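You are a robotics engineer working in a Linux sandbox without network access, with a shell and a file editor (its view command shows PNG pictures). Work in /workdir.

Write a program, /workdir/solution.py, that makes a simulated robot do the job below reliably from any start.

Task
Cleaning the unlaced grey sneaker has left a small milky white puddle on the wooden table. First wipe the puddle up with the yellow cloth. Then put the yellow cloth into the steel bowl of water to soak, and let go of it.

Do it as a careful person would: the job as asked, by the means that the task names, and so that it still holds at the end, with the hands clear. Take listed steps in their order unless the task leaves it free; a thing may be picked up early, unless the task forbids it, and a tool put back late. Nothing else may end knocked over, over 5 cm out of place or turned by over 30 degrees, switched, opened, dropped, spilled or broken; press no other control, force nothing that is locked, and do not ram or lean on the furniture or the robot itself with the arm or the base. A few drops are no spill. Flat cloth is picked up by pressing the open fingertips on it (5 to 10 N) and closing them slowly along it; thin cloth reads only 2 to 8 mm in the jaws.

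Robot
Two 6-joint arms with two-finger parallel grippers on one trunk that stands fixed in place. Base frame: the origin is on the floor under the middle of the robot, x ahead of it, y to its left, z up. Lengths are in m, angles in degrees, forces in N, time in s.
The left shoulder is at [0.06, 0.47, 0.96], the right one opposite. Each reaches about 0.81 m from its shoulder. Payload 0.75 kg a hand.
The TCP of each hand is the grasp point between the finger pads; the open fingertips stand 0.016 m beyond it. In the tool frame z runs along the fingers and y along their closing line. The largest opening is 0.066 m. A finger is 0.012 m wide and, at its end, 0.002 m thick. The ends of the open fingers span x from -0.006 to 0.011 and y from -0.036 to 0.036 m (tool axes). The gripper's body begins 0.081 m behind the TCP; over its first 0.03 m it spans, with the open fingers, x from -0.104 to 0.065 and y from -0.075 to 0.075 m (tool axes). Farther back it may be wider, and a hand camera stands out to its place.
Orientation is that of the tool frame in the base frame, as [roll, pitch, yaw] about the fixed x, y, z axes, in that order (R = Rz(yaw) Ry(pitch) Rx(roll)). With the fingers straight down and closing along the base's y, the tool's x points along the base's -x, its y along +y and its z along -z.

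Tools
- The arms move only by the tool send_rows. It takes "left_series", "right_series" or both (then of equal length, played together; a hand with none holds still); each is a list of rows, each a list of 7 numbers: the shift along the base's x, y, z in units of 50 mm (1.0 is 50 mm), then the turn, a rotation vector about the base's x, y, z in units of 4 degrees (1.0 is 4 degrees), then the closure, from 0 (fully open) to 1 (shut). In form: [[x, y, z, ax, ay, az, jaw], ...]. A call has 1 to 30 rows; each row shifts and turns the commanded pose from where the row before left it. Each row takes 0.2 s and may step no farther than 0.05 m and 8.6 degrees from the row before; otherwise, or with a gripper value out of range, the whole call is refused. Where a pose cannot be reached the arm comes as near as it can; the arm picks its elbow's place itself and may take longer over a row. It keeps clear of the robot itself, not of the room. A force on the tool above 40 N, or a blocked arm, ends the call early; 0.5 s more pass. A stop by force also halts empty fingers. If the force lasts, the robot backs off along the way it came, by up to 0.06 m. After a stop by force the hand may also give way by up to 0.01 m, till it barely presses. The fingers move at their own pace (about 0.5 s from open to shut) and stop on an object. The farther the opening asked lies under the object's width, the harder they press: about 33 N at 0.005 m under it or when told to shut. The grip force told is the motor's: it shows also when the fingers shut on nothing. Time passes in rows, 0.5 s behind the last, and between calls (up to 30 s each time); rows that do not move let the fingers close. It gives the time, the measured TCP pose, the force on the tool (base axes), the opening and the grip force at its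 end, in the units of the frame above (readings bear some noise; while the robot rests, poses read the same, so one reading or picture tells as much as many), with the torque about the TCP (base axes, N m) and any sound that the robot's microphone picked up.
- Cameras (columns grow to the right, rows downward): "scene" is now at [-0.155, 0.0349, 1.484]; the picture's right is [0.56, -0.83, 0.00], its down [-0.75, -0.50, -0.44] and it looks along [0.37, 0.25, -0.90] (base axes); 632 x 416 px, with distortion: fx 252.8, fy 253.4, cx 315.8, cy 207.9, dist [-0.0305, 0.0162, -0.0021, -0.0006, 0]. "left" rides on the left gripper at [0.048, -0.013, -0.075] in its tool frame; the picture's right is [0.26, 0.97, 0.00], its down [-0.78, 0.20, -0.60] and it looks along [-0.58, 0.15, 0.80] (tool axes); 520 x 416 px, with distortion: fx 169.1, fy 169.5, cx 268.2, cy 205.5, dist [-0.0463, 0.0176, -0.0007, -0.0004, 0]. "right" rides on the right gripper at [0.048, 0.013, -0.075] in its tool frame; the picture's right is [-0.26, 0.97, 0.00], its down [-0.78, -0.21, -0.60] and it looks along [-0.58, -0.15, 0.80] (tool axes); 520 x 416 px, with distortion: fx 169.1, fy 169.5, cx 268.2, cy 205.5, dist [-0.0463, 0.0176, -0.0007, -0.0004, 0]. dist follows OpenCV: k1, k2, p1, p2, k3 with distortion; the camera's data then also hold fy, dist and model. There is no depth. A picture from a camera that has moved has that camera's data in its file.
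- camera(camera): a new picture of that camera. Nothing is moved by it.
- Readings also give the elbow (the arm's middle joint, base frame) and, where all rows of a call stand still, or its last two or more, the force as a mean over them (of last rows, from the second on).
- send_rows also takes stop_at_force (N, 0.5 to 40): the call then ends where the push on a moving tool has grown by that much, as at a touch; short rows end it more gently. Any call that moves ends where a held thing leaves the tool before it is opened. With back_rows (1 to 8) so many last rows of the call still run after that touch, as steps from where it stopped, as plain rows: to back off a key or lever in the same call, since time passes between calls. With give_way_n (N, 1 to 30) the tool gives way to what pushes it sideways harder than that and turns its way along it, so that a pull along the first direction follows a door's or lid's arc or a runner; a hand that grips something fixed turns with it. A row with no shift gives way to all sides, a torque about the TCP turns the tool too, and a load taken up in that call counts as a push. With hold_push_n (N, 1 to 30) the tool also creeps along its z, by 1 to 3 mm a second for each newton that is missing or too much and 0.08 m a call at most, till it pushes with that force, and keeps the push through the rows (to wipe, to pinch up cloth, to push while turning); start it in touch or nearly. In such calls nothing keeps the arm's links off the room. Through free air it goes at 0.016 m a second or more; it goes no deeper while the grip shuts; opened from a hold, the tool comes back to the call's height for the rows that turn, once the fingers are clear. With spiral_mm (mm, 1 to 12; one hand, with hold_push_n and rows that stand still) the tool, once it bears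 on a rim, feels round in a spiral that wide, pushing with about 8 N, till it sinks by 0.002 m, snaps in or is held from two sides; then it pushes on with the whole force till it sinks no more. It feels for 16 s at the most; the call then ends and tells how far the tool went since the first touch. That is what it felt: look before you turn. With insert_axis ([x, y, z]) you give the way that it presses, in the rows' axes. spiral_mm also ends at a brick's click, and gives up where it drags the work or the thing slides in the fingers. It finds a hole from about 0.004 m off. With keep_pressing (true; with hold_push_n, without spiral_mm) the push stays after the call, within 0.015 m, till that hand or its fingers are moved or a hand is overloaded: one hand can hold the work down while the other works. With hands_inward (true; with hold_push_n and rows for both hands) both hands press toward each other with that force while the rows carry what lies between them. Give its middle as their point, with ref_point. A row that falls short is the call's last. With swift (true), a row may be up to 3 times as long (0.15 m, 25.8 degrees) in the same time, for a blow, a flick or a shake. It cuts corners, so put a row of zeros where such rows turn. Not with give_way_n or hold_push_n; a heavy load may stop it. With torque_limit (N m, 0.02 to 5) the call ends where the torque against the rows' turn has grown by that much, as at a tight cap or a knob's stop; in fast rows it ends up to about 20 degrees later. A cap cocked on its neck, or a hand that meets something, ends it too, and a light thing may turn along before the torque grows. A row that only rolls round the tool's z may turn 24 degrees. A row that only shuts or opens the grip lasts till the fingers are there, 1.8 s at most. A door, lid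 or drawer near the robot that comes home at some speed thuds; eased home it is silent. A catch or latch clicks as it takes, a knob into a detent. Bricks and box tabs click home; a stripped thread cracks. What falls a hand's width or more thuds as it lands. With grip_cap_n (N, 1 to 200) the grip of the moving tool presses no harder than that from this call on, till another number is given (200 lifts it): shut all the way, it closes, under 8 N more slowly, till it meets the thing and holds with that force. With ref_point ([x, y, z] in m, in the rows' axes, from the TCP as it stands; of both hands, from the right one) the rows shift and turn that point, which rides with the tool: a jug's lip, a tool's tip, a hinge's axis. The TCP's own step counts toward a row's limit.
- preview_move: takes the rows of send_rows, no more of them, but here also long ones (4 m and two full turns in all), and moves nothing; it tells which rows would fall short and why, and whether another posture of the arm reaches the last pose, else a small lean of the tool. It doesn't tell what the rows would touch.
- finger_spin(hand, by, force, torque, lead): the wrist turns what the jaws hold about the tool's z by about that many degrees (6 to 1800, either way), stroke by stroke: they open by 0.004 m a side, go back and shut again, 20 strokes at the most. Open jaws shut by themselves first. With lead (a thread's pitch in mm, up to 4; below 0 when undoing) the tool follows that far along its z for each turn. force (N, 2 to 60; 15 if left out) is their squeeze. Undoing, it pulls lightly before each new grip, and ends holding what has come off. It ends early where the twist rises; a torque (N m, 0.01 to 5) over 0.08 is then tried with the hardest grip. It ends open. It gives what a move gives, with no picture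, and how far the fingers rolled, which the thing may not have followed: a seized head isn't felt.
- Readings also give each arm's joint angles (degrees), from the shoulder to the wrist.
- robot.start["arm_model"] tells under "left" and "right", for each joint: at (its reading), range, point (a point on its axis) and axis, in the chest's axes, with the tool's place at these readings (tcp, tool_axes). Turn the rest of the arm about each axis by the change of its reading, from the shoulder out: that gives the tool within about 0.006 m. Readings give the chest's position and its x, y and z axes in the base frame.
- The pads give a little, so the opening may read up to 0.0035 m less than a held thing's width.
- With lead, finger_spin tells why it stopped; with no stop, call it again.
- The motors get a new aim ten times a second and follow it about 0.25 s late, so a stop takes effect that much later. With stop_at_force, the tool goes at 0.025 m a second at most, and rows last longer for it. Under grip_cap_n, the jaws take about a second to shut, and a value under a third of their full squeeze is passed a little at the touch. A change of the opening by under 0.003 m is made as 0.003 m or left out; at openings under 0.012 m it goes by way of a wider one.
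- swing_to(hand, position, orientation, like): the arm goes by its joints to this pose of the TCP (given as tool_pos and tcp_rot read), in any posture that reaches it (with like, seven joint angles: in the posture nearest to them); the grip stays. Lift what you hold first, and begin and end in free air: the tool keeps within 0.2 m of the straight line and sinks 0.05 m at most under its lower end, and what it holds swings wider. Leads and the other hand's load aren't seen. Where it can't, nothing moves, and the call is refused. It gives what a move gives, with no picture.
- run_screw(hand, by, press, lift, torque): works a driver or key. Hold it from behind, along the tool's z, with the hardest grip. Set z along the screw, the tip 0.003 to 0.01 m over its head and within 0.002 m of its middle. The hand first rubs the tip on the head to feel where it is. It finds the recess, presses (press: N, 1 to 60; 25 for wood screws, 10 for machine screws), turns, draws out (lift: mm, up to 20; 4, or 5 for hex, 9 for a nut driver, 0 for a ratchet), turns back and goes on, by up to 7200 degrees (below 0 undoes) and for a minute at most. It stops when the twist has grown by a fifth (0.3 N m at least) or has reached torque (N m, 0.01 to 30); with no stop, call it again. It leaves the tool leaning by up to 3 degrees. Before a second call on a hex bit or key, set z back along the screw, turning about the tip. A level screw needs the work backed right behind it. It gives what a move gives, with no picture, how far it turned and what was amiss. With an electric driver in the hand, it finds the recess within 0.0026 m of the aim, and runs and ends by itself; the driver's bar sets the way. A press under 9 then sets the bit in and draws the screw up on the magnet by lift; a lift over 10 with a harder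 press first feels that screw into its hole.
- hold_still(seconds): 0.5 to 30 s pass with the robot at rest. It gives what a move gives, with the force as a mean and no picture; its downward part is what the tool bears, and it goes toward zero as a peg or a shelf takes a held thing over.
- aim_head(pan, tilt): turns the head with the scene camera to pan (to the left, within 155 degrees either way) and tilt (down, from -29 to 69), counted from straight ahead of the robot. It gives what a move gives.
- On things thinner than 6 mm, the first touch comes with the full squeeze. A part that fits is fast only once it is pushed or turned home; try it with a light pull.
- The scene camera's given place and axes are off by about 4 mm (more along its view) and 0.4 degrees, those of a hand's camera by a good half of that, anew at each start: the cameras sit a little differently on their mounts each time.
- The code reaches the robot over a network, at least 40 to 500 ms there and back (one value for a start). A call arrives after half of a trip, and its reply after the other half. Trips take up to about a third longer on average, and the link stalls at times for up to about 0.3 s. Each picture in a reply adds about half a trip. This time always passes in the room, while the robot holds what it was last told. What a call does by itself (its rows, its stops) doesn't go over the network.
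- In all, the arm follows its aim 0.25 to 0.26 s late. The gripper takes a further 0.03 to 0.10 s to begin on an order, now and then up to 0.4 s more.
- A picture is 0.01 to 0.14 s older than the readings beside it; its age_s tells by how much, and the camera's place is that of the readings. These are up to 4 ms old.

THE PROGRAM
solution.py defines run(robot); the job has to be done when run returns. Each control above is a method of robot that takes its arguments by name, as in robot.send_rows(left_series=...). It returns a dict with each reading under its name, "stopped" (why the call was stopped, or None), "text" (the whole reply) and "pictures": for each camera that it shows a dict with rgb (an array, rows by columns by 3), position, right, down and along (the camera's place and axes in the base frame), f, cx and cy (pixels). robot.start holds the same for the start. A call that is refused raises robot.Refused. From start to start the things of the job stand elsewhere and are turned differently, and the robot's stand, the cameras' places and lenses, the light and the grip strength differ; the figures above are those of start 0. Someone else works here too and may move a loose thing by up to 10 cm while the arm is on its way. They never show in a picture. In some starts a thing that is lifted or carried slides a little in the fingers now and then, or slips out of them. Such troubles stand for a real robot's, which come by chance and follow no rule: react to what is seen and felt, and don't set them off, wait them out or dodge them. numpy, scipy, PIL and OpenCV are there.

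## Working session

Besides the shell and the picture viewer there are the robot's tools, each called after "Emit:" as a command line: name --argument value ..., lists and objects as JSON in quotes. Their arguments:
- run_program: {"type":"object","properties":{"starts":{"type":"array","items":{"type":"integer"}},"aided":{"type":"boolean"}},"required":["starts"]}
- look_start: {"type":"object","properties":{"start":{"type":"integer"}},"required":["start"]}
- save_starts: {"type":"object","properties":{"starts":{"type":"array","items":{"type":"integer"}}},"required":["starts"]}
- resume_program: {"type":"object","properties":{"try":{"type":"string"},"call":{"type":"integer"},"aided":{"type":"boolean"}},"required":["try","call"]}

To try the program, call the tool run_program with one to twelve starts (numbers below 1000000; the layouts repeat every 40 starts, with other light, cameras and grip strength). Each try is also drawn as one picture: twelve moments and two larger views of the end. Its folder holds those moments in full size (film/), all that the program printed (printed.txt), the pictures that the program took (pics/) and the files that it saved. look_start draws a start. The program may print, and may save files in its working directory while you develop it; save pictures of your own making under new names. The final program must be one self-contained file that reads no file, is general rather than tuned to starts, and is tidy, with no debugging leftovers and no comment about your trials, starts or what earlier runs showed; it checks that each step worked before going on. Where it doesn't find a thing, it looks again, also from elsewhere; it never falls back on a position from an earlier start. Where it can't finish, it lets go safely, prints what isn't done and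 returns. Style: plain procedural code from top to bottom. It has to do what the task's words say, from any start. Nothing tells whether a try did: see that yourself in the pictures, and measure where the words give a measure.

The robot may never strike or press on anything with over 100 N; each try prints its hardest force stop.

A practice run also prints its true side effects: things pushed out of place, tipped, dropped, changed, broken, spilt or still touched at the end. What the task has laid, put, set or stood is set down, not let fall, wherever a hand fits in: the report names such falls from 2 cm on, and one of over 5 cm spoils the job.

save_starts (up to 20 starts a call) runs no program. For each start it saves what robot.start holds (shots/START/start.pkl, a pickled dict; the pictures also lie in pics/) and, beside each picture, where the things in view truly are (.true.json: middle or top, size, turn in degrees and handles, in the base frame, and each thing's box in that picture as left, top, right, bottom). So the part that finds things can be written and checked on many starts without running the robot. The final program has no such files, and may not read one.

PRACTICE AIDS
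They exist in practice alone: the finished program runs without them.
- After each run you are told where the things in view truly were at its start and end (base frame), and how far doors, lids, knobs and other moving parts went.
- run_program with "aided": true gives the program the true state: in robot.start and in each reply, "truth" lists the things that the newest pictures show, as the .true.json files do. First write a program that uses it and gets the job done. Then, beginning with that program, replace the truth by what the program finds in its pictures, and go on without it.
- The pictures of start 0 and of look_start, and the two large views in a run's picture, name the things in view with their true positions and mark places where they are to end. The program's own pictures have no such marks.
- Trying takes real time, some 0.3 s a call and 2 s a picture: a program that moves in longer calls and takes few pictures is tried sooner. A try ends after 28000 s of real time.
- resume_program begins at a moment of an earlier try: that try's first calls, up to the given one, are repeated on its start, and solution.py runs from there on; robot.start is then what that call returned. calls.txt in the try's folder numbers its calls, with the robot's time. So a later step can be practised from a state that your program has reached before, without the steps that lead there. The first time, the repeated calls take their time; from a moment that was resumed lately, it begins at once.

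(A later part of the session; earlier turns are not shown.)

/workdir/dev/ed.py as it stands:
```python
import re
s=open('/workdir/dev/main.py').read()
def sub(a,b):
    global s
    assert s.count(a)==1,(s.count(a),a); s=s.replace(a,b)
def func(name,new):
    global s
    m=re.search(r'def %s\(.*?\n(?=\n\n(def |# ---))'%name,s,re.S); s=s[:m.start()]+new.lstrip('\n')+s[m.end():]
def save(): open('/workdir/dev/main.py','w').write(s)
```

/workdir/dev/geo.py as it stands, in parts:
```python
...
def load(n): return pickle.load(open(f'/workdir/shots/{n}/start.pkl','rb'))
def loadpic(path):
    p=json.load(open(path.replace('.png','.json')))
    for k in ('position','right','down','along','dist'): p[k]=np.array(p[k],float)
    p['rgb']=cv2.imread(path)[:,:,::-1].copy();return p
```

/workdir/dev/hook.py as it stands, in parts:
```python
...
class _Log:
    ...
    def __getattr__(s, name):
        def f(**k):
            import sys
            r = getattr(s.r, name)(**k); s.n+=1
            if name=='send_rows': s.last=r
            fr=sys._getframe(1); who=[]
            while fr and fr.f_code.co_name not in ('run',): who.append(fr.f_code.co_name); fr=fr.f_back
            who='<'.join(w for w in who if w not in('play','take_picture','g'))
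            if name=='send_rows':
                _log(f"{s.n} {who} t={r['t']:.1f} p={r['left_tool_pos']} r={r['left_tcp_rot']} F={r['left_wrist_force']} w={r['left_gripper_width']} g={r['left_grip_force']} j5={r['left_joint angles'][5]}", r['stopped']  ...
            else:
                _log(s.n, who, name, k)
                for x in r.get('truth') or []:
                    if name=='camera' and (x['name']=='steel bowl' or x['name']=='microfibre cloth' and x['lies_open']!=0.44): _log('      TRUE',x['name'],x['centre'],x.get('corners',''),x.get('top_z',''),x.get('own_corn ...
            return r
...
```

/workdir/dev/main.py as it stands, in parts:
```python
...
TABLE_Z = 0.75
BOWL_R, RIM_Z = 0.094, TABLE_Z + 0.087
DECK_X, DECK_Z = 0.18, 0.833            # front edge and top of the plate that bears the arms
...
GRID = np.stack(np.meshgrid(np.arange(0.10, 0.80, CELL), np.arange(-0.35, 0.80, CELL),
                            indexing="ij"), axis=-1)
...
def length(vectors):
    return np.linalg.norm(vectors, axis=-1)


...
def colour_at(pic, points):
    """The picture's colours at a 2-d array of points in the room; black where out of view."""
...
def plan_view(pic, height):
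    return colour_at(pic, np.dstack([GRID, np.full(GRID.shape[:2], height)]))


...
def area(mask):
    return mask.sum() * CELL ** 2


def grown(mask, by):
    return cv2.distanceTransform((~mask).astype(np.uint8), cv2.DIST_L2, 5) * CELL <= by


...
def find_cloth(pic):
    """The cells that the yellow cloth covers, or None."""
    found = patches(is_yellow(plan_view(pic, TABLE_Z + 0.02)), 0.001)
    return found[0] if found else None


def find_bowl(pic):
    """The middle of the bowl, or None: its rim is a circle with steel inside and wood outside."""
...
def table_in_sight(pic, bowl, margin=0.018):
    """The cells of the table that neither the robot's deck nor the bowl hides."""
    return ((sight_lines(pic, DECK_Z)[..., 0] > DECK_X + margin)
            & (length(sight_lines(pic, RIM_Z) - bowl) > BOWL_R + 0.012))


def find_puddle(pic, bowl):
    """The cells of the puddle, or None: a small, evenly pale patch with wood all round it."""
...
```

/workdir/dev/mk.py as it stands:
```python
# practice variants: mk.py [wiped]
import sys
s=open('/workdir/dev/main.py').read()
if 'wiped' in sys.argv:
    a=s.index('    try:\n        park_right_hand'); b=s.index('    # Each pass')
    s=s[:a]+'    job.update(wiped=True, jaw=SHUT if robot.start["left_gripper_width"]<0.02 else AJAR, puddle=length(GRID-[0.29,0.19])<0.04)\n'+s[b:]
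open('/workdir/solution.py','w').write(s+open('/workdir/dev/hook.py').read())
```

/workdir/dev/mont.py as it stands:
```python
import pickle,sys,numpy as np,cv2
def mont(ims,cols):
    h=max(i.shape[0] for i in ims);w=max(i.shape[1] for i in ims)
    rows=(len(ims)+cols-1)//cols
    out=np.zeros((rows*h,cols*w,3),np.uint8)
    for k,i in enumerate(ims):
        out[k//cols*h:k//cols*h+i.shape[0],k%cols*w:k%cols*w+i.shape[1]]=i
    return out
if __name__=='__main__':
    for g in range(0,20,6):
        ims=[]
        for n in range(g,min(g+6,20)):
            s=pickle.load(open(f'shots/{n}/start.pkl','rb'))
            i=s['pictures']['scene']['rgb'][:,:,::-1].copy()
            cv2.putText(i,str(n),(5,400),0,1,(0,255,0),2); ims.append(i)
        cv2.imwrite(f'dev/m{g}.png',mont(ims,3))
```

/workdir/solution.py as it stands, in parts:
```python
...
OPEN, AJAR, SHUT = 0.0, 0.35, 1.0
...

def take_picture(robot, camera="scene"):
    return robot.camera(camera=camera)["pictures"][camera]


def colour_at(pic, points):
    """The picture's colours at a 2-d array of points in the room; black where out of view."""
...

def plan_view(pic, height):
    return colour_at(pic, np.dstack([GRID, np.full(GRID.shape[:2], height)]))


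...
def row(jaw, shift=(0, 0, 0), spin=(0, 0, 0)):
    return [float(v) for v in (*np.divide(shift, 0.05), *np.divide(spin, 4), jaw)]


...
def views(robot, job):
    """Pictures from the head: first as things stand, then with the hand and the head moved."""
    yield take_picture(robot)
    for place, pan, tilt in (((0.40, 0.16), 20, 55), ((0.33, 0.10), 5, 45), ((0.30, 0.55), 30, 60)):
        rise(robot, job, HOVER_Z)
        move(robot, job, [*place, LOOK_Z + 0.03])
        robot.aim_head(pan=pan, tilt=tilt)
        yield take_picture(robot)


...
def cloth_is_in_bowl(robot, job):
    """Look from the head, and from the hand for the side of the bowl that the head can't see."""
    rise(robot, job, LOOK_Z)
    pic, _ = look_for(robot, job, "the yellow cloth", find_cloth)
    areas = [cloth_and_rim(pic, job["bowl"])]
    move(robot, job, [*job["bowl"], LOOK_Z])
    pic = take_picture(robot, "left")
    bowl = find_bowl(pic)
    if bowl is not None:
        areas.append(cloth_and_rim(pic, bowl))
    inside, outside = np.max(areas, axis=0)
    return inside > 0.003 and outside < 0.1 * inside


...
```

Emit:
run_program --starts '[15,16,18,19,40,81,122,163,204,246,293,337]' --aided true

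```text
start 15: the program ran to its end; ended at 83 s after 37 calls; force stops 0; side effects: none; picture: runs/023_start15/film.png
truly, at the start (base frame, m): microfibre cloth middle [0.352, 0.082, 0.768], its own corners [[0.213, 0.048, 0.753], [0.313, 0.041, 0.778], [0.458, 0.132, 0.764], [0.329, 0.154, 0.752]], 45% lying open; steel bowl middle [0.364, 0.39, 0.793], turned -138.0 degrees; horsehair brush middle [0.508, 0.479, 0.771], turned 1.0 degrees; unlaced sneaker middle [0.375, 0.63, 0.814], turned 45.0 degrees; microfibre cloth middle [0.578, 0.299, 0.762], its own corners [[0.567, 0.213, 0.757], [0.542, 0.352, 0.768], [0.644, 0.398, 0.752], [0.498, 0.345, 0.768]], 44% lying open; shoe stacker middle [0.626, 0.139, 0.824], turned -47.0 degrees
truly, at the end (base frame, m): microfibre cloth middle [0.367, 0.396, 0.791], its own corners [[0.341, 0.356, 0.762], [0.395, 0.333, 0.785], [0.34, 0.42, 0.756], [0.336, 0.35, 0.764]], 21% lying open; steel bowl middle [0.364, 0.39, 0.793], turned -138.0 degrees; horsehair brush middle [0.508, 0.479, 0.771], turned 1.0 degrees; unlaced sneaker middle [0.375, 0.63, 0.814], turned 45.0 degrees; microfibre cloth middle [0.578, 0.299, 0.762], its own corners [[0.567, 0.213, 0.757], [0.542, 0.352, 0.768], [0.644, 0.398, 0.752], [0.498, 0.345, 0.768]], 44% lying open; bottle cap middle [0.651, 0.694, 0.931], turned -57.0 degrees; shoe stacker middle [0.626, 0.139, 0.824], turned -47.0 degrees; shoe stacker middle [0.754, 0.462, 0.824], turned -44.0 degrees
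Done: the puddle is wiped up and the cloth is soaking in the bowl.

start 16: the program ran to its end; ended at 79 s after 38 calls; force stops 0; side effects: none; picture: runs/023_start16/film.png
truly, at the start (base frame, m): microfibre cloth middle [0.352, 0.082, 0.768], its own corners [[0.213, 0.048, 0.753], [0.313, 0.041, 0.778], [0.458, 0.132, 0.764], [0.329, 0.154, 0.752]], 45% lying open; steel bowl middle [0.355, 0.362, 0.793], turned 128.0 degrees
truly, at the end (base frame, m): microfibre cloth middle [0.352, 0.363, 0.786], its own corners [[0.345, 0.356, 0.758], [0.422, 0.33, 0.83], [0.377, 0.336, 0.766], [0.296, 0.321, 0.797]], 19% lying open; steel bowl middle [0.355, 0.362, 0.793], turned 128.0 degrees; horsehair brush middle [0.508, 0.479, 0.771], turned 1.0 degrees; microfibre cloth middle [0.578, 0.299, 0.762], its own corners [[0.567, 0.213, 0.757], [0.542, 0.352, 0.768], [0.644, 0.398, 0.752], [0.498, 0.345, 0.768]], 44% lying open; unlaced sneaker middle [0.375, 0.63, 0.814], turned 45.0 degrees; shoe stacker middle [0.626, 0.139, 0.824], turned -47.0 degrees; laced sneaker middle [0.619, 0.133, 0.805], turned 51.0 degrees
Done: the puddle is wiped up and the cloth is soaking in the bowl.

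start 18: the program ran to its end; ended at 77 s after 38 calls; force stops 0; side effects: none; picture: runs/023_start18/film.png
truly, at the start (base frame, m): microfibre cloth middle [0.423, 0.011, 0.768], its own corners [[0.283, -0.023, 0.753], [0.383, -0.03, 0.778], [0.528, 0.062, 0.764], [0.4, 0.084, 0.752]], 45% lying open; steel bowl middle [0.404, 0.286, 0.793], turned 136.0 degrees; unlaced sneaker middle [0.445, 0.559, 0.814], turned 45.0 degrees; horsehair brush middle [0.578, 0.409, 0.771], turned 1.0 degrees; shoelace middle [0.218, 0.62, 0.752]; shoe stacker middle [0.697, 0.068, 0.824], turned -47.0 degrees; bottle cap middle [0.721, 0.624, 0.931], turned -57.0 degrees
truly, at the end (base frame, m): microfibre cloth middle [0.402, 0.283, 0.791], its own corners [[0.396, 0.266, 0.756], [0.436, 0.217, 0.824], [0.433, 0.299, 0.772], [0.358, 0.266, 0.77]], 19% lying open; steel bowl middle [0.404, 0.286, 0.793], turned 136.0 degrees; horsehair brush middle [0.578, 0.409, 0.771], turned 1.0 degrees; microfibre cloth middle [0.648, 0.229, 0.762], its own corners [[0.638, 0.142, 0.757], [0.613, 0.281, 0.768], [0.715, 0.327, 0.752], [0.569, 0.274, 0.768]], 44% lying open; unlaced sneaker middle [0.445, 0.559, 0.814], turned 45.0 degrees; shoe stacker middle [0.697, 0.068, 0.824], turned -47.0 degrees; laced sneaker middle [0.69, 0.063, 0.805], turned 51.0 degrees
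Done: the puddle is wiped up and the cloth is soaking in the bowl.

start 19: the program ran to its end; ended at 84 s after 38 calls; force stops 0; side effects: none; picture: runs/023_start19/film.png
truly, at the start (base frame, m): microfibre cloth middle [0.388, 0.047, 0.768], its own corners [[0.248, 0.012, 0.753], [0.348, 0.005, 0.778], [0.493, 0.097, 0.764], [0.365, 0.119, 0.752]], 45% lying open; steel bowl middle [0.377, 0.323, 0.793], turned 141.0 degrees; unlaced sneaker middle [0.41, 0.594, 0.814], turned 45.0 degrees; horsehair brush middle [0.543, 0.444, 0.771], turned 1.0 degrees; shoe stacker middle [0.662, 0.104, 0.824], turned -47.0 degrees; laced sneaker middle [0.654, 0.098, 0.805], turned 51.0 degrees
truly, at the end (base frame, m): microfibre cloth middle [0.381, 0.31, 0.789], its own corners [[0.338, 0.326, 0.758], [0.355, 0.302, 0.766], [0.406, 0.368, 0.767], [0.328, 0.293, 0.783]], 18% lying open; steel bowl middle [0.377, 0.323, 0.793], turned 141.0 degrees; horsehair brush middle [0.543, 0.444, 0.771], turned 1.0 degrees; microfibre cloth middle [0.613, 0.264, 0.762], its own corners [[0.603, 0.178, 0.757], [0.578, 0.317, 0.768], [0.679, 0.362, 0.752], [0.534, 0.31, 0.768]], 44% lying open; unlaced sneaker middle [0.41, 0.594, 0.814], turned 45.0 degrees; shoe stacker middle [0.662, 0.104, 0.824], turned -47.0 degrees; laced sneaker middle [0.654, 0.098, 0.805], turned 51.0 degrees
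Done: the puddle is wiped up and the cloth is soaking in the bowl.

start 40: the program ran to its end; ended at 75 s after 38 calls; force stops 0; side effects: none; picture: runs/023_start40/film.png
truly, at the start (base frame, m): microfibre cloth middle [0.388, 0.047, 0.768], its own corners [[0.248, 0.012, 0.753], [0.348, 0.005, 0.778], [0.493, 0.097, 0.764], [0.365, 0.119, 0.752]], 45% lying open; steel bowl middle [0.393, 0.331, 0.793], turned -39.0 degrees; unlaced sneaker middle [0.41, 0.594, 0.814], turned 45.0 degrees; horsehair brush middle [0.543, 0.444, 0.771], turned 1.0 degrees; shoe stacker middle [0.662, 0.104, 0.824], turned -47.0 degrees; bottle cap middle [0.686, 0.659, 0.931], turned -57.0 degrees; laced sneaker middle [0.654, 0.098, 0.805], turned 51.0 degrees; microfibre cloth middle [0.613, 0.264, 0.762], its own corners [[0.603, 0.178, 0.757], [0.578, 0.317, 0.768], [0.679, 0.362, 0.752], [0.534, 0.31, 0.768]], 44% lying open
truly, at the end (base frame, m): microfibre cloth middle [0.39, 0.321, 0.793], its own corners [[0.362, 0.328, 0.756], [0.364, 0.311, 0.762], [0.432, 0.324, 0.758], [0.351, 0.281, 0.786]], 17% lying open; steel bowl middle [0.393, 0.331, 0.793], turned -39.0 degrees; horsehair brush middle [0.543, 0.444, 0.771], turned 1.0 degrees; unlaced sneaker middle [0.41, 0.594, 0.814], turned 45.0 degrees; microfibre cloth middle [0.613, 0.264, 0.762], its own corners [[0.603, 0.178, 0.757], [0.578, 0.317, 0.768], [0.679, 0.362, 0.752], [0.534, 0.31, 0.768]], 44% lying open; shoe stacker middle [0.662, 0.104, 0.824], turned -47.0 degrees; laced sneaker middle [0.654, 0.098, 0.805], turned 51.0 degrees
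Done: the puddle is wiped up and the cloth is soaking in the bowl.

start 81: the program ran to its end; ended at 86 s after 39 calls; force stops 0; side effects: none; picture: runs/023_start81/film.png
truly, at the start (base frame, m): microfibre cloth middle [0.388, 0.047, 0.768], its own corners [[0.248, 0.012, 0.753], [0.348, 0.005, 0.778], [0.493, 0.097, 0.764], [0.365, 0.119, 0.752]], 45% lying open; steel bowl middle [0.385, 0.33, 0.793], turned -37.0 degrees; unlaced sneaker middle [0.41, 0.594, 0.814], turned 45.0 degrees; horsehair brush middle [0.543, 0.444, 0.771], turned 1.0 degrees; shoe stacker middle [0.662, 0.104, 0.824], turned -47.0 degrees; shoelace middle [0.183, 0.656, 0.752]; laced sneaker middle [0.654, 0.098, 0.805], turned 51.0 degrees; bottle cap middle [0.686, 0.659, 0.931], turned -57.0 degrees; wooden block brush middle [0.343, 0.757, 0.772], turned 43.0 degrees
truly, at the end (base frame, m): microfibre cloth middle [0.379, 0.329, 0.787], its own corners [[0.371, 0.335, 0.759], [0.399, 0.291, 0.826], [0.41, 0.299, 0.756], [0.345, 0.302, 0.765]], 17% lying open; steel bowl middle [0.385, 0.33, 0.793], turned -37.0 degrees; horsehair brush middle [0.543, 0.444, 0.771], turned 1.0 degrees; microfibre cloth middle [0.613, 0.264, 0.762], its own corners [[0.603, 0.178, 0.757], [0.578, 0.317, 0.768], [0.679, 0.362, 0.752], [0.534, 0.31, 0.768]], 44% lying open; unlaced sneaker middle [0.41, 0.594, 0.814], turned 45.0 degrees; shoe stacker middle [0.662, 0.104, 0.824], turned -47.0 degrees; laced sneaker middle [0.654, 0.098, 0.805], turned 51.0 degrees
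Done: the puddle is wiped up and the cloth is soaking in the bowl.

start 122: the program ran to its end; ended at 92 s after 38 calls; force stops 0; side effects: none; picture: runs/023_start122/film.png
truly, at the start (base frame, m): microfibre cloth middle [0.388, 0.047, 0.768], its own corners [[0.248, 0.012, 0.753], [0.348, 0.005, 0.778], [0.493, 0.097, 0.764], [0.365, 0.119, 0.752]], 45% lying open; steel bowl middle [0.408, 0.356, 0.793], turned -46.0 degrees; unlaced sneaker middle [0.41, 0.594, 0.814], turned 45.0 degrees; shoe stacker middle [0.662, 0.104, 0.824], turned -47.0 degrees; horsehair brush middle [0.543, 0.444, 0.771], turned 1.0 degrees; laced sneaker middle [0.654, 0.098, 0.805], turned 51.0 degrees; shoelace middle [0.183, 0.656, 0.752]
truly, at the end (base frame, m): microfibre cloth middle [0.411, 0.364, 0.79], its own corners [[0.364, 0.348, 0.761], [0.435, 0.292, 0.829], [0.417, 0.4, 0.761], [0.37, 0.337, 0.76]], 19% lying open; steel bowl middle [0.408, 0.356, 0.793], turned -46.0 degrees; horsehair brush middle [0.543, 0.444, 0.771], turned 1.0 degrees; unlaced sneaker middle [0.41, 0.594, 0.814], turned 45.0 degrees; microfibre cloth middle [0.613, 0.264, 0.762], its own corners [[0.603, 0.178, 0.757], [0.578, 0.317, 0.768], [0.679, 0.362, 0.752], [0.534, 0.31, 0.768]], 44% lying open; shoe stacker middle [0.662, 0.104, 0.824], turned -47.0 degrees; bottle cap middle [0.686, 0.659, 0.931], turned -57.0 degrees; shoe stacker middle [0.789, 0.426, 0.824], turned -44.0 degrees
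Done: the puddle is wiped up and the cloth is soaking in the bowl.

start 163: the program ran to its end; ended at 90 s after 38 calls; force stops 0; side effects: none; picture: runs/023_start163/film.png
truly, at the start (base frame, m): microfibre cloth middle [0.352, 0.082, 0.768], its own corners [[0.213, 0.048, 0.753], [0.313, 0.041, 0.778], [0.458, 0.132, 0.764], [0.329, 0.154, 0.752]], 45% lying open; steel bowl middle [0.362, 0.386, 0.793], turned 139.0 degrees
truly, at the end (base frame, m): microfibre cloth middle [0.365, 0.379, 0.791], its own corners [[0.339, 0.408, 0.755], [0.397, 0.349, 0.846], [0.388, 0.371, 0.756], [0.318, 0.344, 0.778]], 18% lying open; steel bowl middle [0.362, 0.386, 0.793], turned 139.0 degrees; horsehair brush middle [0.508, 0.479, 0.771], turned 1.0 degrees; unlaced sneaker middle [0.375, 0.63, 0.814], turned 45.0 degrees; microfibre cloth middle [0.578, 0.299, 0.762], its own corners [[0.567, 0.213, 0.757], [0.542, 0.352, 0.768], [0.644, 0.398, 0.752], [0.498, 0.345, 0.768]], 44% lying open; shoe stacker middle [0.626, 0.139, 0.824], turned -47.0 degrees; bottle cap middle [0.651, 0.694, 0.931], turned -57.0 degrees
Done: the puddle is wiped up and the cloth is soaking in the bowl.

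start 204: the program ran to its end; ended at 74 s after 38 calls; force stops 0; side effects: none; picture: runs/023_start204/film.png
truly, at the start (base frame, m): microfibre cloth middle [0.352, 0.082, 0.768], its own corners [[0.213, 0.048, 0.753], [0.313, 0.041, 0.778], [0.458, 0.132, 0.764], [0.329, 0.154, 0.752]], 45% lying open; steel bowl middle [0.354, 0.355, 0.793], turned -131.0 degrees; horsehair brush middle [0.508, 0.479, 0.771], turned 1.0 degrees; shoe stacker middle [0.626, 0.139, 0.824], turned -47.0 degrees; unlaced sneaker middle [0.375, 0.63, 0.814], turned 45.0 degrees; laced sneaker middle [0.619, 0.133, 0.805], turned 51.0 degrees; bottle cap middle [0.651, 0.694, 0.931], turned -57.0 degrees; microfibre cloth middle [0.578, 0.299, 0.762], its own corners [[0.567, 0.213, 0.757], [0.542, 0.352, 0.768], [0.644, 0.398, 0.752], [0.498, 0.345, 0.768]], 44% lying open
truly, at the end (base frame, m): microfibre cloth middle [0.348, 0.338, 0.792], its own corners [[0.331, 0.392, 0.761], [0.322, 0.35, 0.777], [0.414, 0.388, 0.787], [0.335, 0.301, 0.771]], 20% lying open; steel bowl middle [0.354, 0.355, 0.793], turned -131.0 degrees; horsehair brush middle [0.508, 0.479, 0.771], turned 1.0 degrees; microfibre cloth middle [0.578, 0.299, 0.762], its own corners [[0.567, 0.213, 0.757], [0.542, 0.352, 0.768], [0.644, 0.398, 0.752], [0.498, 0.345, 0.768]], 44% lying open; unlaced sneaker middle [0.375, 0.63, 0.814], turned 45.0 degrees; shoe stacker middle [0.626, 0.139, 0.824], turned -47.0 degrees; laced sneaker middle [0.619, 0.133, 0.805], turned 51.0 degrees
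Done: the puddle is wiped up and the cloth is soaking in the bowl.

start 246: the program ran to its end; ended at 88 s after 38 calls; force stops 0; side effects: none; picture: runs/023_start246/film.png
truly, at the start (base frame, m): microfibre cloth middle [0.352, 0.082, 0.768], its own corners [[0.213, 0.048, 0.753], [0.313, 0.041, 0.778], [0.458, 0.132, 0.764], [0.329, 0.154, 0.752]], 45% lying open; steel bowl middle [0.339, 0.357, 0.793], turned 137.0 degrees; horsehair brush middle [0.508, 0.479, 0.771], turned 1.0 degrees; unlaced sneaker middle [0.375, 0.63, 0.814], turned 45.0 degrees; microfibre cloth middle [0.578, 0.299, 0.762], its own corners [[0.567, 0.213, 0.757], [0.542, 0.352, 0.768], [0.644, 0.398, 0.752], [0.498, 0.345, 0.768]], 44% lying open
truly, at the end (base frame, m): microfibre cloth middle [0.336, 0.349, 0.789], its own corners [[0.32, 0.386, 0.762], [0.301, 0.324, 0.775], [0.372, 0.381, 0.758], [0.294, 0.299, 0.815]], 19% lying open; steel bowl middle [0.339, 0.357, 0.793], turned 137.0 degrees; horsehair brush middle [0.508, 0.479, 0.771], turned 1.0 degrees; unlaced sneaker middle [0.375, 0.63, 0.814], turned 45.0 degrees; microfibre cloth middle [0.578, 0.299, 0.762], its own corners [[0.567, 0.213, 0.757], [0.542, 0.352, 0.768], [0.644, 0.398, 0.752], [0.498, 0.345, 0.768]], 44% lying open; shoe stacker middle [0.626, 0.139, 0.824], turned -47.0 degrees
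Done: the puddle is wiped up and the cloth is soaking in the bowl.

start 293: the program ran to its end; ended at 76 s after 38 calls; force stops 0; side effects: none; picture: runs/023_start293/film.png
truly, at the start (base frame, m): microfibre cloth middle [0.352, 0.082, 0.768], its own corners [[0.213, 0.048, 0.753], [0.313, 0.041, 0.778], [0.458, 0.132, 0.764], [0.329, 0.154, 0.752]], 45% lying open; steel bowl middle [0.333, 0.353, 0.793], turned -134.0 degrees; unlaced sneaker middle [0.375, 0.63, 0.814], turned 45.0 degrees; horsehair brush middle [0.508, 0.479, 0.771], turned 1.0 degrees
truly, at the end (base frame, m): microfibre cloth middle [0.338, 0.344, 0.792], its own corners [[0.329, 0.369, 0.757], [0.306, 0.3, 0.832], [0.367, 0.358, 0.756], [0.28, 0.345, 0.771]], 19% lying open; steel bowl middle [0.333, 0.353, 0.793], turned -134.0 degrees; horsehair brush middle [0.508, 0.479, 0.771], turned 1.0 degrees; microfibre cloth middle [0.578, 0.299, 0.762], its own corners [[0.567, 0.213, 0.757], [0.542, 0.352, 0.768], [0.644, 0.398, 0.752], [0.498, 0.345, 0.768]], 44% lying open; unlaced sneaker middle [0.375, 0.63, 0.814], turned 45.0 degrees; shoe stacker middle [0.626, 0.139, 0.824], turned -47.0 degrees; laced sneaker middle [0.619, 0.133, 0.805], turned 51.0 degrees
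Done: the puddle is wiped up and the cloth is soaking in the bowl.

start 337: the program ran to its end; ended at 72 s after 38 calls; force stops 0; side effects: none; picture: runs/023_start337/film.png
truly, at the start (base frame, m): microfibre cloth middle [0.423, 0.011, 0.768], its own corners [[0.283, -0.023, 0.753], [0.383, -0.03, 0.778], [0.528, 0.062, 0.764], [0.4, 0.084, 0.752]], 45% lying open; steel bowl middle [0.423, 0.297, 0.793], turned -143.0 degrees; shoe stacker middle [0.697, 0.068, 0.824], turned -47.0 degrees; laced sneaker middle [0.69, 0.063, 0.805], turned 51.0 degrees
truly, at the end (base frame, m): microfibre cloth middle [0.433, 0.291, 0.791], its own corners [[0.385, 0.307, 0.756], [0.416, 0.233, 0.787], [0.414, 0.333, 0.755], [0.374, 0.281, 0.789]], 18% lying open; steel bowl middle [0.423, 0.297, 0.793], turned -143.0 degrees; horsehair brush middle [0.578, 0.409, 0.771], turned 1.0 degrees; microfibre cloth middle [0.648, 0.229, 0.762], its own corners [[0.638, 0.142, 0.757], [0.613, 0.281, 0.768], [0.715, 0.327, 0.752], [0.569, 0.274, 0.768]], 44% lying open; unlaced sneaker middle [0.445, 0.559, 0.814], turned 45.0 degrees; shoe stacker middle [0.697, 0.068, 0.824], turned -47.0 degrees; laced sneaker middle [0.69, 0.063, 0.805], turned 51.0 degrees
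Done: the puddle is wiped up and the cloth is soaking in the bowl.
```

Emit:
save_starts --starts '[400,401,402,403,404,405,406,407,408,409,410,411,412,413,414,415,416,417,418,419]'

```text
shots/400: start.pkl, pics/000_scene.true.json, pics/000_right.true.json, pics/000_left.true.json
shots/401: start.pkl, pics/000_scene.true.json, pics/000_right.true.json, pics/000_left.true.json
shots/402: start.pkl, pics/000_scene.true.json, pics/000_right.true.json, pics/000_left.true.json
shots/403: start.pkl, pics/000_scene.true.json, pics/000_right.true.json, pics/000_left.true.json
shots/404: start.pkl, pics/000_scene.true.json, pics/000_right.true.json, pics/000_left.true.json
shots/405: start.pkl, pics/000_scene.true.json, pics/000_right.true.json, pics/000_left.true.json
shots/406: start.pkl, pics/000_scene.true.json, pics/000_right.true.json, pics/000_left.true.json
shots/407: start.pkl, pics/000_scene.true.json, pics/000_right.true.json, pics/000_left.true.json
shots/408: start.pkl, pics/000_scene.true.json, pics/000_right.true.json, pics/000_left.true.json
shots/409: start.pkl, pics/000_scene.true.json, pics/000_right.true.json, pics/000_left.true.json
shots/410: start.pkl, pics/000_scene.true.json, pics/000_right.true.json, pics/000_left.true.json
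shots/411: start.pkl, pics/000_scene.true.json, pics/000_right.true.json, pics/000_left.true.json
shots/412: start.pkl, pics/000_scene.true.json, pics/000_right.true.json, pics/000_left.true.json
shots/413: start.pkl, pics/000_scene.true.json, pics/000_right.true.json, pics/000_left.true.json
shots/414: start.pkl, pics/000_scene.true.json, pics/000_right.true.json, pics/000_left.true.json
shots/415: start.pkl, pics/000_scene.true.json, pics/000_right.true.json, pics/000_left.true.json
shots/416: start.pkl, pics/000_scene.true.json, pics/000_right.true.json, pics/000_left.true.json
shots/417: start.pkl, pics/000_scene.true.json, pics/000_right.true.json, pics/000_left.true.json
shots/418: start.pkl, pics/000_scene.true.json, pics/000_right.true.json, pics/000_left.true.json
shots/419: start.pkl, pics/000_scene.true.json, pics/000_right.true.json, pics/000_left.true.json
```

Emit:
save_starts --starts '[4000,4001,4002,4003,4004,4005,4006,4007,4008,4009,4010,4011,4012,4013,4014,4015,4016,4017,4018,4019]'

```text
shots/4000: start.pkl, pics/000_scene.true.json, pics/000_right.true.json, pics/000_left.true.json
shots/4001: start.pkl, pics/000_scene.true.json, pics/000_right.true.json, pics/000_left.true.json
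shots/4002: start.pkl, pics/000_scene.true.json, pics/000_right.true.json, pics/000_left.true.json
shots/4003: start.pkl, pics/000_scene.true.json, pics/000_right.true.json, pics/000_left.true.json
shots/4004: start.pkl, pics/000_scene.true.json, pics/000_right.true.json, pics/000_left.true.json
shots/4005: start.pkl, pics/000_scene.true.json, pics/000_right.true.json, pics/000_left.true.json
shots/4006: start.pkl, pics/000_scene.true.json, pics/000_right.true.json, pics/000_left.true.json
shots/4007: start.pkl, pics/000_scene.true.json, pics/000_right.true.json, pics/000_left.true.json
shots/4008: start.pkl, pics/000_scene.true.json, pics/000_right.true.json, pics/000_left.true.json
shots/4009: start.pkl, pics/000_scene.true.json, pics/000_right.true.json, pics/000_left.true.json
shots/4010: start.pkl, pics/000_scene.true.json, pics/000_right.true.json, pics/000_left.true.json
shots/4011: start.pkl, pics/000_scene.true.json, pics/000_right.true.json, pics/000_left.true.json
shots/4012: start.pkl, pics/000_scene.true.json, pics/000_right.true.json, pics/000_left.true.json
shots/4013: start.pkl, pics/000_scene.true.json, pics/000_right.true.json, pics/000_left.true.json
shots/4014: start.pkl, pics/000_scene.true.json, pics/000_right.true.json, pics/000_left.true.json
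shots/4015: start.pkl, pics/000_scene.true.json, pics/000_right.true.json, pics/000_left.true.json
shots/4016: start.pkl, pics/000_scene.true.json, pics/000_right.true.json, pics/000_left.true.json
shots/4017: start.pkl, pics/000_scene.true.json, pics/000_right.true.json, pics/000_left.true.json
shots/4018: start.pkl, pics/000_scene.true.json, pics/000_right.true.json, pics/000_left.true.json
shots/4019: start.pkl, pics/000_scene.true.json, pics/000_right.true.json, pics/000_left.true.json
```

Emit:
save_starts --starts '[800000,800001,800002,800003,800004,800005,800006,800007,800008,800009,800010,800011,800012,800013,800014,800015,800016,800017,800018,800019]'

```text
shots/800000: start.pkl, pics/000_scene.true.json, pics/000_right.true.json, pics/000_left.true.json
shots/800001: start.pkl, pics/000_scene.true.json, pics/000_right.true.json, pics/000_left.true.json
shots/800002: start.pkl, pics/000_scene.true.json, pics/000_right.true.json, pics/000_left.true.json
shots/800003: start.pkl, pics/000_scene.true.json, pics/000_right.true.json, pics/000_left.true.json
shots/800004: start.pkl, pics/000_scene.true.json, pics/000_right.true.json, pics/000_left.true.json
shots/800005: start.pkl, pics/000_scene.true.json, pics/000_right.true.json, pics/000_left.true.json
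shots/800006: start.pkl, pics/000_scene.true.json, pics/000_right.true.json, pics/000_left.true.json
shots/800007: start.pkl, pics/000_scene.true.json, pics/000_right.true.json, pics/000_left.true.json
shots/800008: start.pkl, pics/000_scene.true.json, pics/000_right.true.json, pics/000_left.true.json
shots/800009: start.pkl, pics/000_scene.true.json, pics/000_right.true.json, pics/000_left.true.json
shots/800010: start.pkl, pics/000_scene.true.json, pics/000_right.true.json, pics/000_left.true.json
shots/800011: start.pkl, pics/000_scene.true.json, pics/000_right.true.json, pics/000_left.true.json
shots/800012: start.pkl, pics/000_scene.true.json, pics/000_right.true.json, pics/000_left.true.json
shots/800013: start.pkl, pics/000_scene.true.json, pics/000_right.true.json, pics/000_left.true.json
shots/800014: start.pkl, pics/000_scene.true.json, pics/000_right.true.json, pics/000_left.true.json
shots/800015: start.pkl, pics/000_scene.true.json, pics/000_right.true.json, pics/000_left.true.json
shots/800016: start.pkl, pics/000_scene.true.json, pics/000_right.true.json, pics/000_left.true.json
shots/800017: start.pkl, pics/000_scene.true.json, pics/000_right.true.json, pics/000_left.true.json
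shots/800018: start.pkl, pics/000_scene.true.json, pics/000_right.true.json, pics/000_left.true.json
shots/800019: start.pkl, pics/000_scene.true.json, pics/000_right.true.json, pics/000_left.true.json
```

```bash
cd /workdir; ls shots | wc -l; ls shots/400/pics; head -c 600 shots/400/pics/000_scene.true.json
```

```text
80
000_left.json
000_left.png
000_left.true.json
000_right.json
000_right.png
000_right.true.json
000_scene.json
000_scene.png
000_scene.true.json
{"time_s": 0.0, "things": [{"name": "microfibre cloth", "centre": [0.388, 0.047, 0.768], "corners": [[0.493, 0.097, 0.764], [0.366, 0.128, 0.77], [0.248, 0.012, 0.753], [0.414, -0.029, 0.768]], "top_z": 0.801, "own_corners": [[0.248, 0.012, 0.753], [0.348, 0.005, 0.778], [0.493, 0.097, 0.764], [0.365, 0.119, 0.752]], "lies_open": 0.45, "box": [273, 201, 326, 268]}, {"name": "steel bowl", "centre": [0.393, 0.331, 0.793], "size": [0.184, 0.181, 0.087], "yaw": -39.0, "tilt": 0, "foot_top_z": [0.75, 0.837], "box": [180, 195, 240, 245]}, {"name": "unlaced sneaker", "centre": [0.41, 0.594, 0.814], "
```

```bash
cd /workdir && cat > dev/t6.py <<'E'
import sys,glob,os,json
sys.path.insert(0,'/workdir/dev')
from geo import load,loadpic
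from main import *
from multiprocessing import Pool
VAR={'plain':(1,1,1),'dark':(.7,.7,.7),'bright':(1.3,1.3,1.3),'warm':(1.08,1,.9),'cold':(.92,1,1.1),'green':(.95,1.05,.95),'pink':(1.04,.95,1.04)}
def one(n):
    st=load(n);p=dict(st['pictures']['scene']);T=json.load(open(f'shots/{n}/pics/000_scene.true.json'))['things']
    tb=[np.array(t['centre'][:2]) for t in T if t['name']=='steel bowl'];tc=min([np.array(t['centre'][:2]) for t in T if t['name']=='microfibre cloth'],key=lambda c:c[1])
    rgb=p['rgb'];out={}
    for k,g in VAR.items():
        p['rgb']=np.clip(rgb*np.array(g),0,255).astype(np.uint8)
        b=find_bowl(p);c=find_cloth(p);pu=find_puddle(p,b if b is not None else tb[0])
        out[k]=[9 if b is None else length(b-tb[0]),9 if c is None else length(GRID[c].mean(0)-tc),9 if pu is None else length(GRID[pu].mean(0)-tc-[-.103,.147]), 0 if c is None else area(c), 0 if pu is None else area(pu)]
    return n,out,st['left_tool_pos'],st['right_tool_pos']
if __name__=='__main__':
    cv2.setNumThreads(1)
    R=Pool(4).map(one,sorted(int(x) for x in os.listdir('shots')))
    for k in VAR:
        a=np.array([r[1][k] for r in R]); ok=a[:,:3]<[0.02,0.05,0.025]
        print(k,'max ok err',np.where(ok,a[:,:3],0).max(0).round(3),'areas',a[:,3:].min(0).round(4),a[:,3:].max(0).round(4),'bad',[[R[i][0] for i in np.where(~ok[:,j])[0]][:6] for j in range(3)],(~ok).sum(0))
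    for j in (2,3): a=np.array([r[j] for r in R]); print(a.min(0),a.max(0))
E
time python dev/t6.py
```

```text
plain max ok err [0.017 0.025 0.019] areas [0.0246 0.0038] [0.0341 0.0054] bad [[412], [], []] [1 0 0]
dark max ok err [0.017 0.025 0.019] areas [0.0247 0.0036] [0.0339 0.0052] bad [[412], [], []] [1 0 0]
bright max ok err [0.017 0.027 0.019] areas [0.0141 0.0039] [0.0339 0.0054] bad [[412], [], []] [1 0 0]
warm max ok err [0.019 0.024 0.019] areas [0.0284 0.    ] [0.033  0.0048] bad [[400, 412, 4017], [], [4017]] [3 0 1]
cold max ok err [0.018 0.026 0.018] areas [0.021 0.   ] [0.035 0.006] bad [[], [], [4018]] [0 0 1]
green max ok err [0.02  0.025 0.019] areas [0.0281 0.0038] [0.0355 0.0054] bad [[], [], []] [0 0 0]
pink max ok err [0.017 0.025 0.019] areas [0.0225 0.0038] [0.0323 0.0054] bad [[412, 4017], [], []] [2 0 0]
[0.2568 0.2273 1.045 ] [0.4196 0.4771 1.1519]
[ 0.2879 -0.4711  1.0119] [0.3964 0.0251 1.061 ]
real	0m39.750s
user	1m3.241s
sys	0m13.908s
```

```bash
cd /workdir && cat > dev/t7.py <<'E'
import sys,glob,os,json
sys.path.insert(0,'/workdir/dev')
from geo import load,loadpic
from mont import mont
from main import *
ims=[]
orig=cv2.filter2D; R=[]
def spy(*a,**k):
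    f=orig(*a,**k); R.append(f.max()); return f
cv2.filter2D=spy
E=[];C=[]
for n in sorted(int(x) for x in os.listdir('shots')):
    p=load(n)['pictures']['scene'];T=json.load(open(f'shots/{n}/pics/000_scene.true.json'))['things']
    tb=[np.array(t['centre'][:2]) for t in T if t['name']=='steel bowl'][0]
    b=find_bowl(p); pu=find_puddle(p,tb); v=plan_view(p,TABLE_Z); h=cv2.cvtColor(v,cv2.COLOR_RGB2HSV)
    ring=grown(pu,.03)&~grown(pu,.01)&table_in_sight(p,tb)
    C.append([*np.median(h[pu],axis=0)[1:],*np.median(h[ring],axis=0),*np.median(h[find_cloth(p)],axis=0),*(np.median(v[pu],axis=0)[1:]/np.median(v[pu],axis=0)[0])])
    if b is not None: E.append(b-tb)
    if n in(400,412,4017,4018):
        print(n,b,tb,R[-1],np.round(C[-1],2))
        v=plan_view(p,RIM_Z).copy()
        v[abs(length(GRID-tb)-BOWL_R)<0.0007]=(0,255,0)
        ims.append(cv2.resize(v[10:230,170:440][::-1,::-1,::-1],None,fx=1.7,fy=1.7))
E=np.array(E);print(E.mean(0).round(4),E.std(0).round(4),np.percentile(length(E),[50,90,95,100]).round(3),np.percentile(R,[0,5,50]))
print(np.min(C,0).round(2),np.median(C,0).round(2),np.max(C,0).round(2),sep='\n')
cv2.imwrite('dev/a.png',mont(ims,4))
E
python dev/t7.py
```

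```text
400 [0.382 0.33 ] [0.393 0.331] 0.9382353 [ 27.   194.     9.   150.   134.    26.   247.   244.     0.92   0.9 ]
412 [0.46  0.326] [0.437 0.317] 0.75042015 [ 32.   213.    10.   152.   154.    27.   229.   253.     0.92   0.87]
4017 [0.422 0.3  ] [0.423 0.297] 0.9567227 [ 45.   215.    10.   159.   154.    26.   236.   254.     0.88   0.82]
4018 [0.396 0.284] [0.404 0.287] 0.80630255 [ 25.   211.    10.   121.   141.    30.   227.   242.     1.03   1.09]
[-0.0007  0.0015] [0.0064 0.0049] [0.006 0.012 0.014 0.025] [0.67731094 0.7177731  0.90609244]
[  3.   147.     9.   121.   107.    26.   191.   194.     0.88   0.82]
[ 13.   188.    10.   137.5  131.5   28.   233.5  234.     0.97   0.97]
[ 45.   231.    11.   159.   166.    30.   253.   255.     1.03   1.09]
```

View /workdir/dev/a.png

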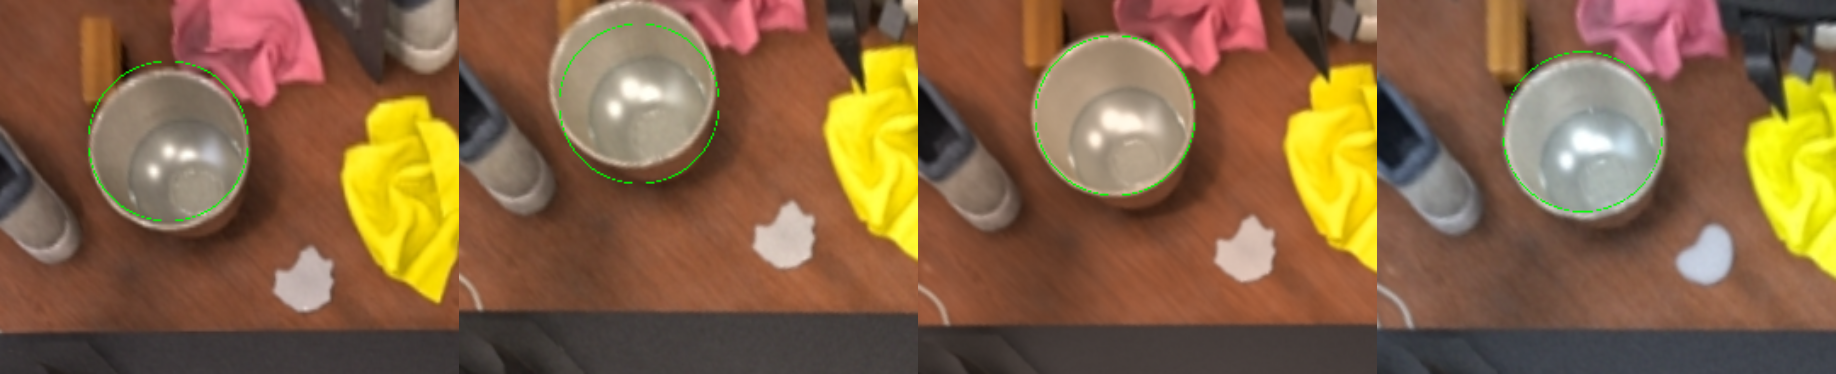

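```bash
cd /workdir && cat > dev/t8.py <<'E'
import sys,glob,os,json
sys.path.insert(0,'/workdir/dev')
from geo import load,loadpic
from main import *
def trued(pic):
    ahead, left = np.meshgrid(DECK_X + np.arange(-0.03, 0.03, 0.001), np.arange(0.05, 0.35, 0.005), indexing="ij")
    strip = colour_at(pic, np.dstack([ahead, left, np.full_like(ahead, DECK_Z)]))
    red = np.median(strip[..., 0], axis=1)
    if red[-1] < 1.3 * red[0]: return pic, None, red[-1]/red[0]
    edge = ahead[np.argmax(red > (red[0] + red[-1]) / 2), 0]
    eye = pic["position"]
    angles = np.arctan2([edge - eye[0], DECK_X - eye[0]], eye[2] - DECK_Z)
    tilt = Rotation.from_rotvec([0, angles[0] - angles[1], 0])
    return {**pic, **{a: tilt.apply(pic[a]) for a in ("right", "down", "along")}}, edge-DECK_X, red[-1]/red[0]
E=[]
for n in sorted(int(x) for x in os.listdir('shots')):
    p=load(n)['pictures']['scene'];T=json.load(open(f'shots/{n}/pics/000_scene.true.json'))['things']
    tb=[np.array(t['centre'][:2]) for t in T if t['name']=='steel bowl'][0]
    q,e,r=trued(p); E.append([*(find_bowl(p)-tb),*(find_bowl(q)-tb),e,r])
E=np.array(E,float);print(E.mean(0).round(4),E.std(0).round(4),E[:,5].min(),np.percentile(length(E[:,2:4]),[50,90,95,100]).round(3),np.polyfit(E[:,4],E[:,0],1))
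for d in sorted(glob.glob('runs/023_*')):
    o=[trued(loadpic(f))[1:] for f in sorted(glob.glob(d+'/pics/*scene.png'))]
    print(d[9:],[None if e is None else int(round(e*1000)) for e,r in o],round(min(r for e,r in o),2))
E
python dev/t8.py
```

```text
[-7.0000e-04  1.5000e-03 -3.0000e-04  1.5000e-03 -2.0000e-04  2.2379e+00] [0.0064 0.0049 0.0015 0.0045 0.0047 0.1244] 2.0434782608695654 [0.004 0.009 0.009 0.011] [ 1.30272001e+00 -4.30739998e-04]
start122 [0, 0, 0, 0, 0, 0, 0, 0, 0, 0, 0] 1.96
start15 [0, 2, 2, 2, 2, 2, 1, 1, 1, 1, 1] 2.23
start16 [-2, -4, -3, -3, -4, -4, -4, -4, -4, -4, -4] 2.06
start163 [-2, -2, -2, -2, -3, -2, -3, -3, -2, -2, -2] 1.9
start18 [4, 6, 6, 6, 5, 5, 6, 6, 6, 6, 6] 2.04
start19 [0, 0, 0, 0, 0, 1, 0, 0, 0, 0, 0] 1.95
start204 [-1, 0, 0, 0, 0, 0, 0, 0, 0, 0, 0] 2.03
start246 [-4, -5, -5, -5, -4, -3, -5, -5, -5, -5, -5] 2.19
start293 [3, 5, 4, 4, 5, 4, 4, 4, 4, 4, 4] 2.16
start337 [3, 2, 2, 2, 2, 2, 2, 2, 2, 2, 2] 2.09
start40 [-5, -5, -5, -5, -5, -4, -5, -5, -5, -5, -5] 1.93
start81 [-6, -6, -6, -6, -6, -5, -6, -6, -6, -6, -6] 1.88
```

```bash
cd /workdir/dev && python - <<'E'
from ed import *
sub('''def take_picture(robot, camera="scene"):
    return robot.camera(camera=camera)["pictures"][camera]


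''','')
sub('''def plan_view(pic, height):''','''def head_picture(robot):
    """A picture from the head, its tilt corrected by where the dark edge of the deck shows."""
    pic = robot.camera(camera="scene")["pictures"]["scene"]
    ahead, left = np.mgrid[DECK_X - 0.03:DECK_X + 0.03:0.001, 0.05:0.35:0.005]
    strip = colour_at(pic, np.dstack([ahead, left, np.full_like(ahead, DECK_Z)]))
    red = np.median(strip[..., 0], axis=1)
    if not 0 < 1.3 * red[0] < red[-1]:
        return pic
    edge = ahead[np.argmax(red > (red[0] + red[-1]) / 2), 0]
    eye = pic["position"]
    seen, due = np.arctan2([edge - eye[0], DECK_X - eye[0]], eye[2] - DECK_Z)
    tilt = Rotation.from_rotvec([0, seen - due, 0])
    return {**pic, **{axis: tilt.apply(np.array(pic[axis])) for axis in ("right", "down", "along")}}


def plan_view(pic, height):''')
sub('take_picture(robot, "left")','robot.camera(camera="left")["pictures"]["left"]')
import ed
ed.s=ed.s.replace('take_picture(robot)','head_picture(robot)')
save()
E
cd .. && sed -i "s/'take_picture'/'head_picture'/" dev/hook.py
python - <<'E'
import glob,re,numpy as np
for d in sorted(glob.glob('/workdir/runs/023_*')):
    t=open(d+'/log.txt').read()
    b=[eval(x) for x in re.findall(r'find_bowl -> (.*)',t)]
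    s=np.array([x for x in b[:-1] if x]); g=re.search(r'move<rise<pick.* g=(\S+)',t).group(1)
    print(d[18:],'bowl jitter',np.linalg.norm(s-s[0],axis=1).max().round(3),'none',sum(x is None for x in b),'grip',g,re.findall(r'(?:smears|rim|length) -> (.*)',t)[1:])
E
sed -n 1,16p runs/023_start246/log.txt >/dev/null; grep -n "^1[2-9] " runs/023_start246/log.txt | cut -c1-100
python dev/mk.py; cat >> solution.py <<'E'
_pp=plan_pinch; _n=[0]
def plan_pinch(*a):
    t,p,j=_pp(*a); _n[0]+=1
    return t,(p+[0.07,0.035,0] if _n[0]==1 else p),j
E
```

```text
start122 bowl jitter 0.004 none 0 grip 33.2 ["(0.0, '')", '0.19', '[0.0122, 0.0]', '[0.0124, 0.0]']
start15 bowl jitter 0.003 none 0 grip 32.8 ["(0.0, '')", '0.184', '[0.0123, 0.0]', '[0.0145, 0.0]']
start16 bowl jitter 0.003 none 0 grip 31.9 ["(0.0, '')", '0.232', '[0.0137, 0.0]', '[0.0152, 0.0]']
start163 bowl jitter 0.002 none 0 grip 28.8 ["(0.0, '')", '0.224', '[0.01, 0.0]', '[0.0119, 0.0]']
start18 bowl jitter 0.003 none 0 grip 24.1 ["(0.0, '')", '0.2', '[0.0112, 0.0]', '[0.013, 0.0]']
start19 bowl jitter 0.002 none 0 grip 7.5 ["(0.0, '')", '0.194', '[0.0112, 0.0]', '[0.0124, 0.0]']
start204 bowl jitter 0.004 none 0 grip 28.3 ["(0.0, '')", '0.184', '[0.0091, 0.0]', '[0.0116, 0.0]']
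start246 bowl jitter 0.0 none 0 grip 32.5 ["(0.0, '')", '0.27', '[0.0099, 0.0]', '[0.0109, 0.0]']
start293 bowl jitter 0.003 none 0 grip 9.1 ["(0.0, '')", '0.214', '[0.011, 0.0]', '[0.0131, 0.0]']
start337 bowl jitter 0.003 none 0 grip 12.9 ["(0.0, '')", '0.196', '[0.0123, 0.0]', '[0.0119, 0.0]']
start40 bowl jitter 0.004 none 1 grip 23.9 ["(0.0, '')", '0.192', '[0.0093, 0.0]', '[0.0108, 0.0]']
start81 bowl jitter 0.002 none 0 grip 33.4 ["(0.0, '')", '0.226', '[0.0132, 0.0]', '[0.0151, 0.0]']
27:12 move<rise<pick_up_cloth t=21.6 p=[0.3424, 0.0889, 0.958] r=[179.8, -0.1, 126.2] F=[-0.3, 0.0, 
30:13 move<wipe_puddle t=25.0 p=[0.2825, 0.1667, 0.953] r=[177.7, 3.1, -152.0] F=[10.1, -13.7, 0.3] 
31:14 confirm_bowl<wipe_puddle camera {'camera': 'scene'}
35:15 move<wipe_puddle t=27.7 p=[0.2635, 0.2007, 0.8366] r=[155.0, 4.1, -150.3] F=[-8.3, 13.5, 0.5] 
36:16 move<wipe_puddle t=29.5 p=[0.2527, 0.2187, 0.781] r=[154.0, 3.8, -150.9] F=[2.2, -4.1, 7.1] w=
37:17 confirm_bowl<wipe_puddle camera {'camera': 'scene'}
41:18 press_down<wipe_puddle t=32.2 p=[0.2515, 0.2225, 0.7732] r=[154.2, 3.9, -150.9] F=[2.1, -4.7, 
42:19 wipe_puddle t=39.0 p=[0.249, 0.2476, 0.7657] r=[153.1, 4.1, -151.0] F=[12.7, -12.1, 2.3] w=0.0
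```

Emit:
resume_program --try "023_start246" --call 1 --aided true

```text
start 246: the program ran to its end; ended at 97 s after 38 calls; force stops 0; side effects: none; picture: runs/027_start246/film.png
truly, at the start (base frame, m): microfibre cloth middle [0.352, 0.082, 0.768], its own corners [[0.213, 0.048, 0.753], [0.313, 0.041, 0.778], [0.458, 0.132, 0.764], [0.329, 0.154, 0.752]], 45% lying open; steel bowl middle [0.339, 0.357, 0.793], turned 137.0 degrees; horsehair brush middle [0.508, 0.479, 0.771], turned 1.0 degrees; unlaced sneaker middle [0.375, 0.63, 0.814], turned 45.0 degrees; microfibre cloth middle [0.578, 0.299, 0.762], its own corners [[0.567, 0.213, 0.757], [0.542, 0.352, 0.768], [0.644, 0.398, 0.752], [0.498, 0.345, 0.768]], 44% lying open
truly, at the end (base frame, m): microfibre cloth middle [0.33, 0.358, 0.786], its own corners [[0.288, 0.347, 0.766], [0.377, 0.376, 0.76], [0.364, 0.361, 0.84], [0.314, 0.38, 0.774]], 18% lying open; steel bowl middle [0.339, 0.357, 0.793], turned 137.0 degrees; horsehair brush middle [0.508, 0.479, 0.771], turned 1.0 degrees; unlaced sneaker middle [0.375, 0.63, 0.814], turned 45.0 degrees; microfibre cloth middle [0.578, 0.299, 0.762], its own corners [[0.567, 0.213, 0.757], [0.542, 0.352, 0.768], [0.644, 0.398, 0.752], [0.498, 0.345, 0.768]], 44% lying open; shoe stacker middle [0.626, 0.139, 0.824], turned -47.0 degrees
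Done: the puddle is wiped up and the cloth is soaking in the bowl.
```

```bash
cd /workdir; python dev/mk.py; cat >> solution.py <<'E'
_pd=press_down; _n=[0]
def press_down(robot,job,force,below):
    if force==3 and not _n[0]:
        _n[0]=1
        robot.send_rows(left_series=[row(SHUT,(-0.005,0,0.02))]*4+[row(0.5)]*4+[row(SHUT)]*2)
    _pd(robot,job,force,below)
E
```

```text
(no output)
```

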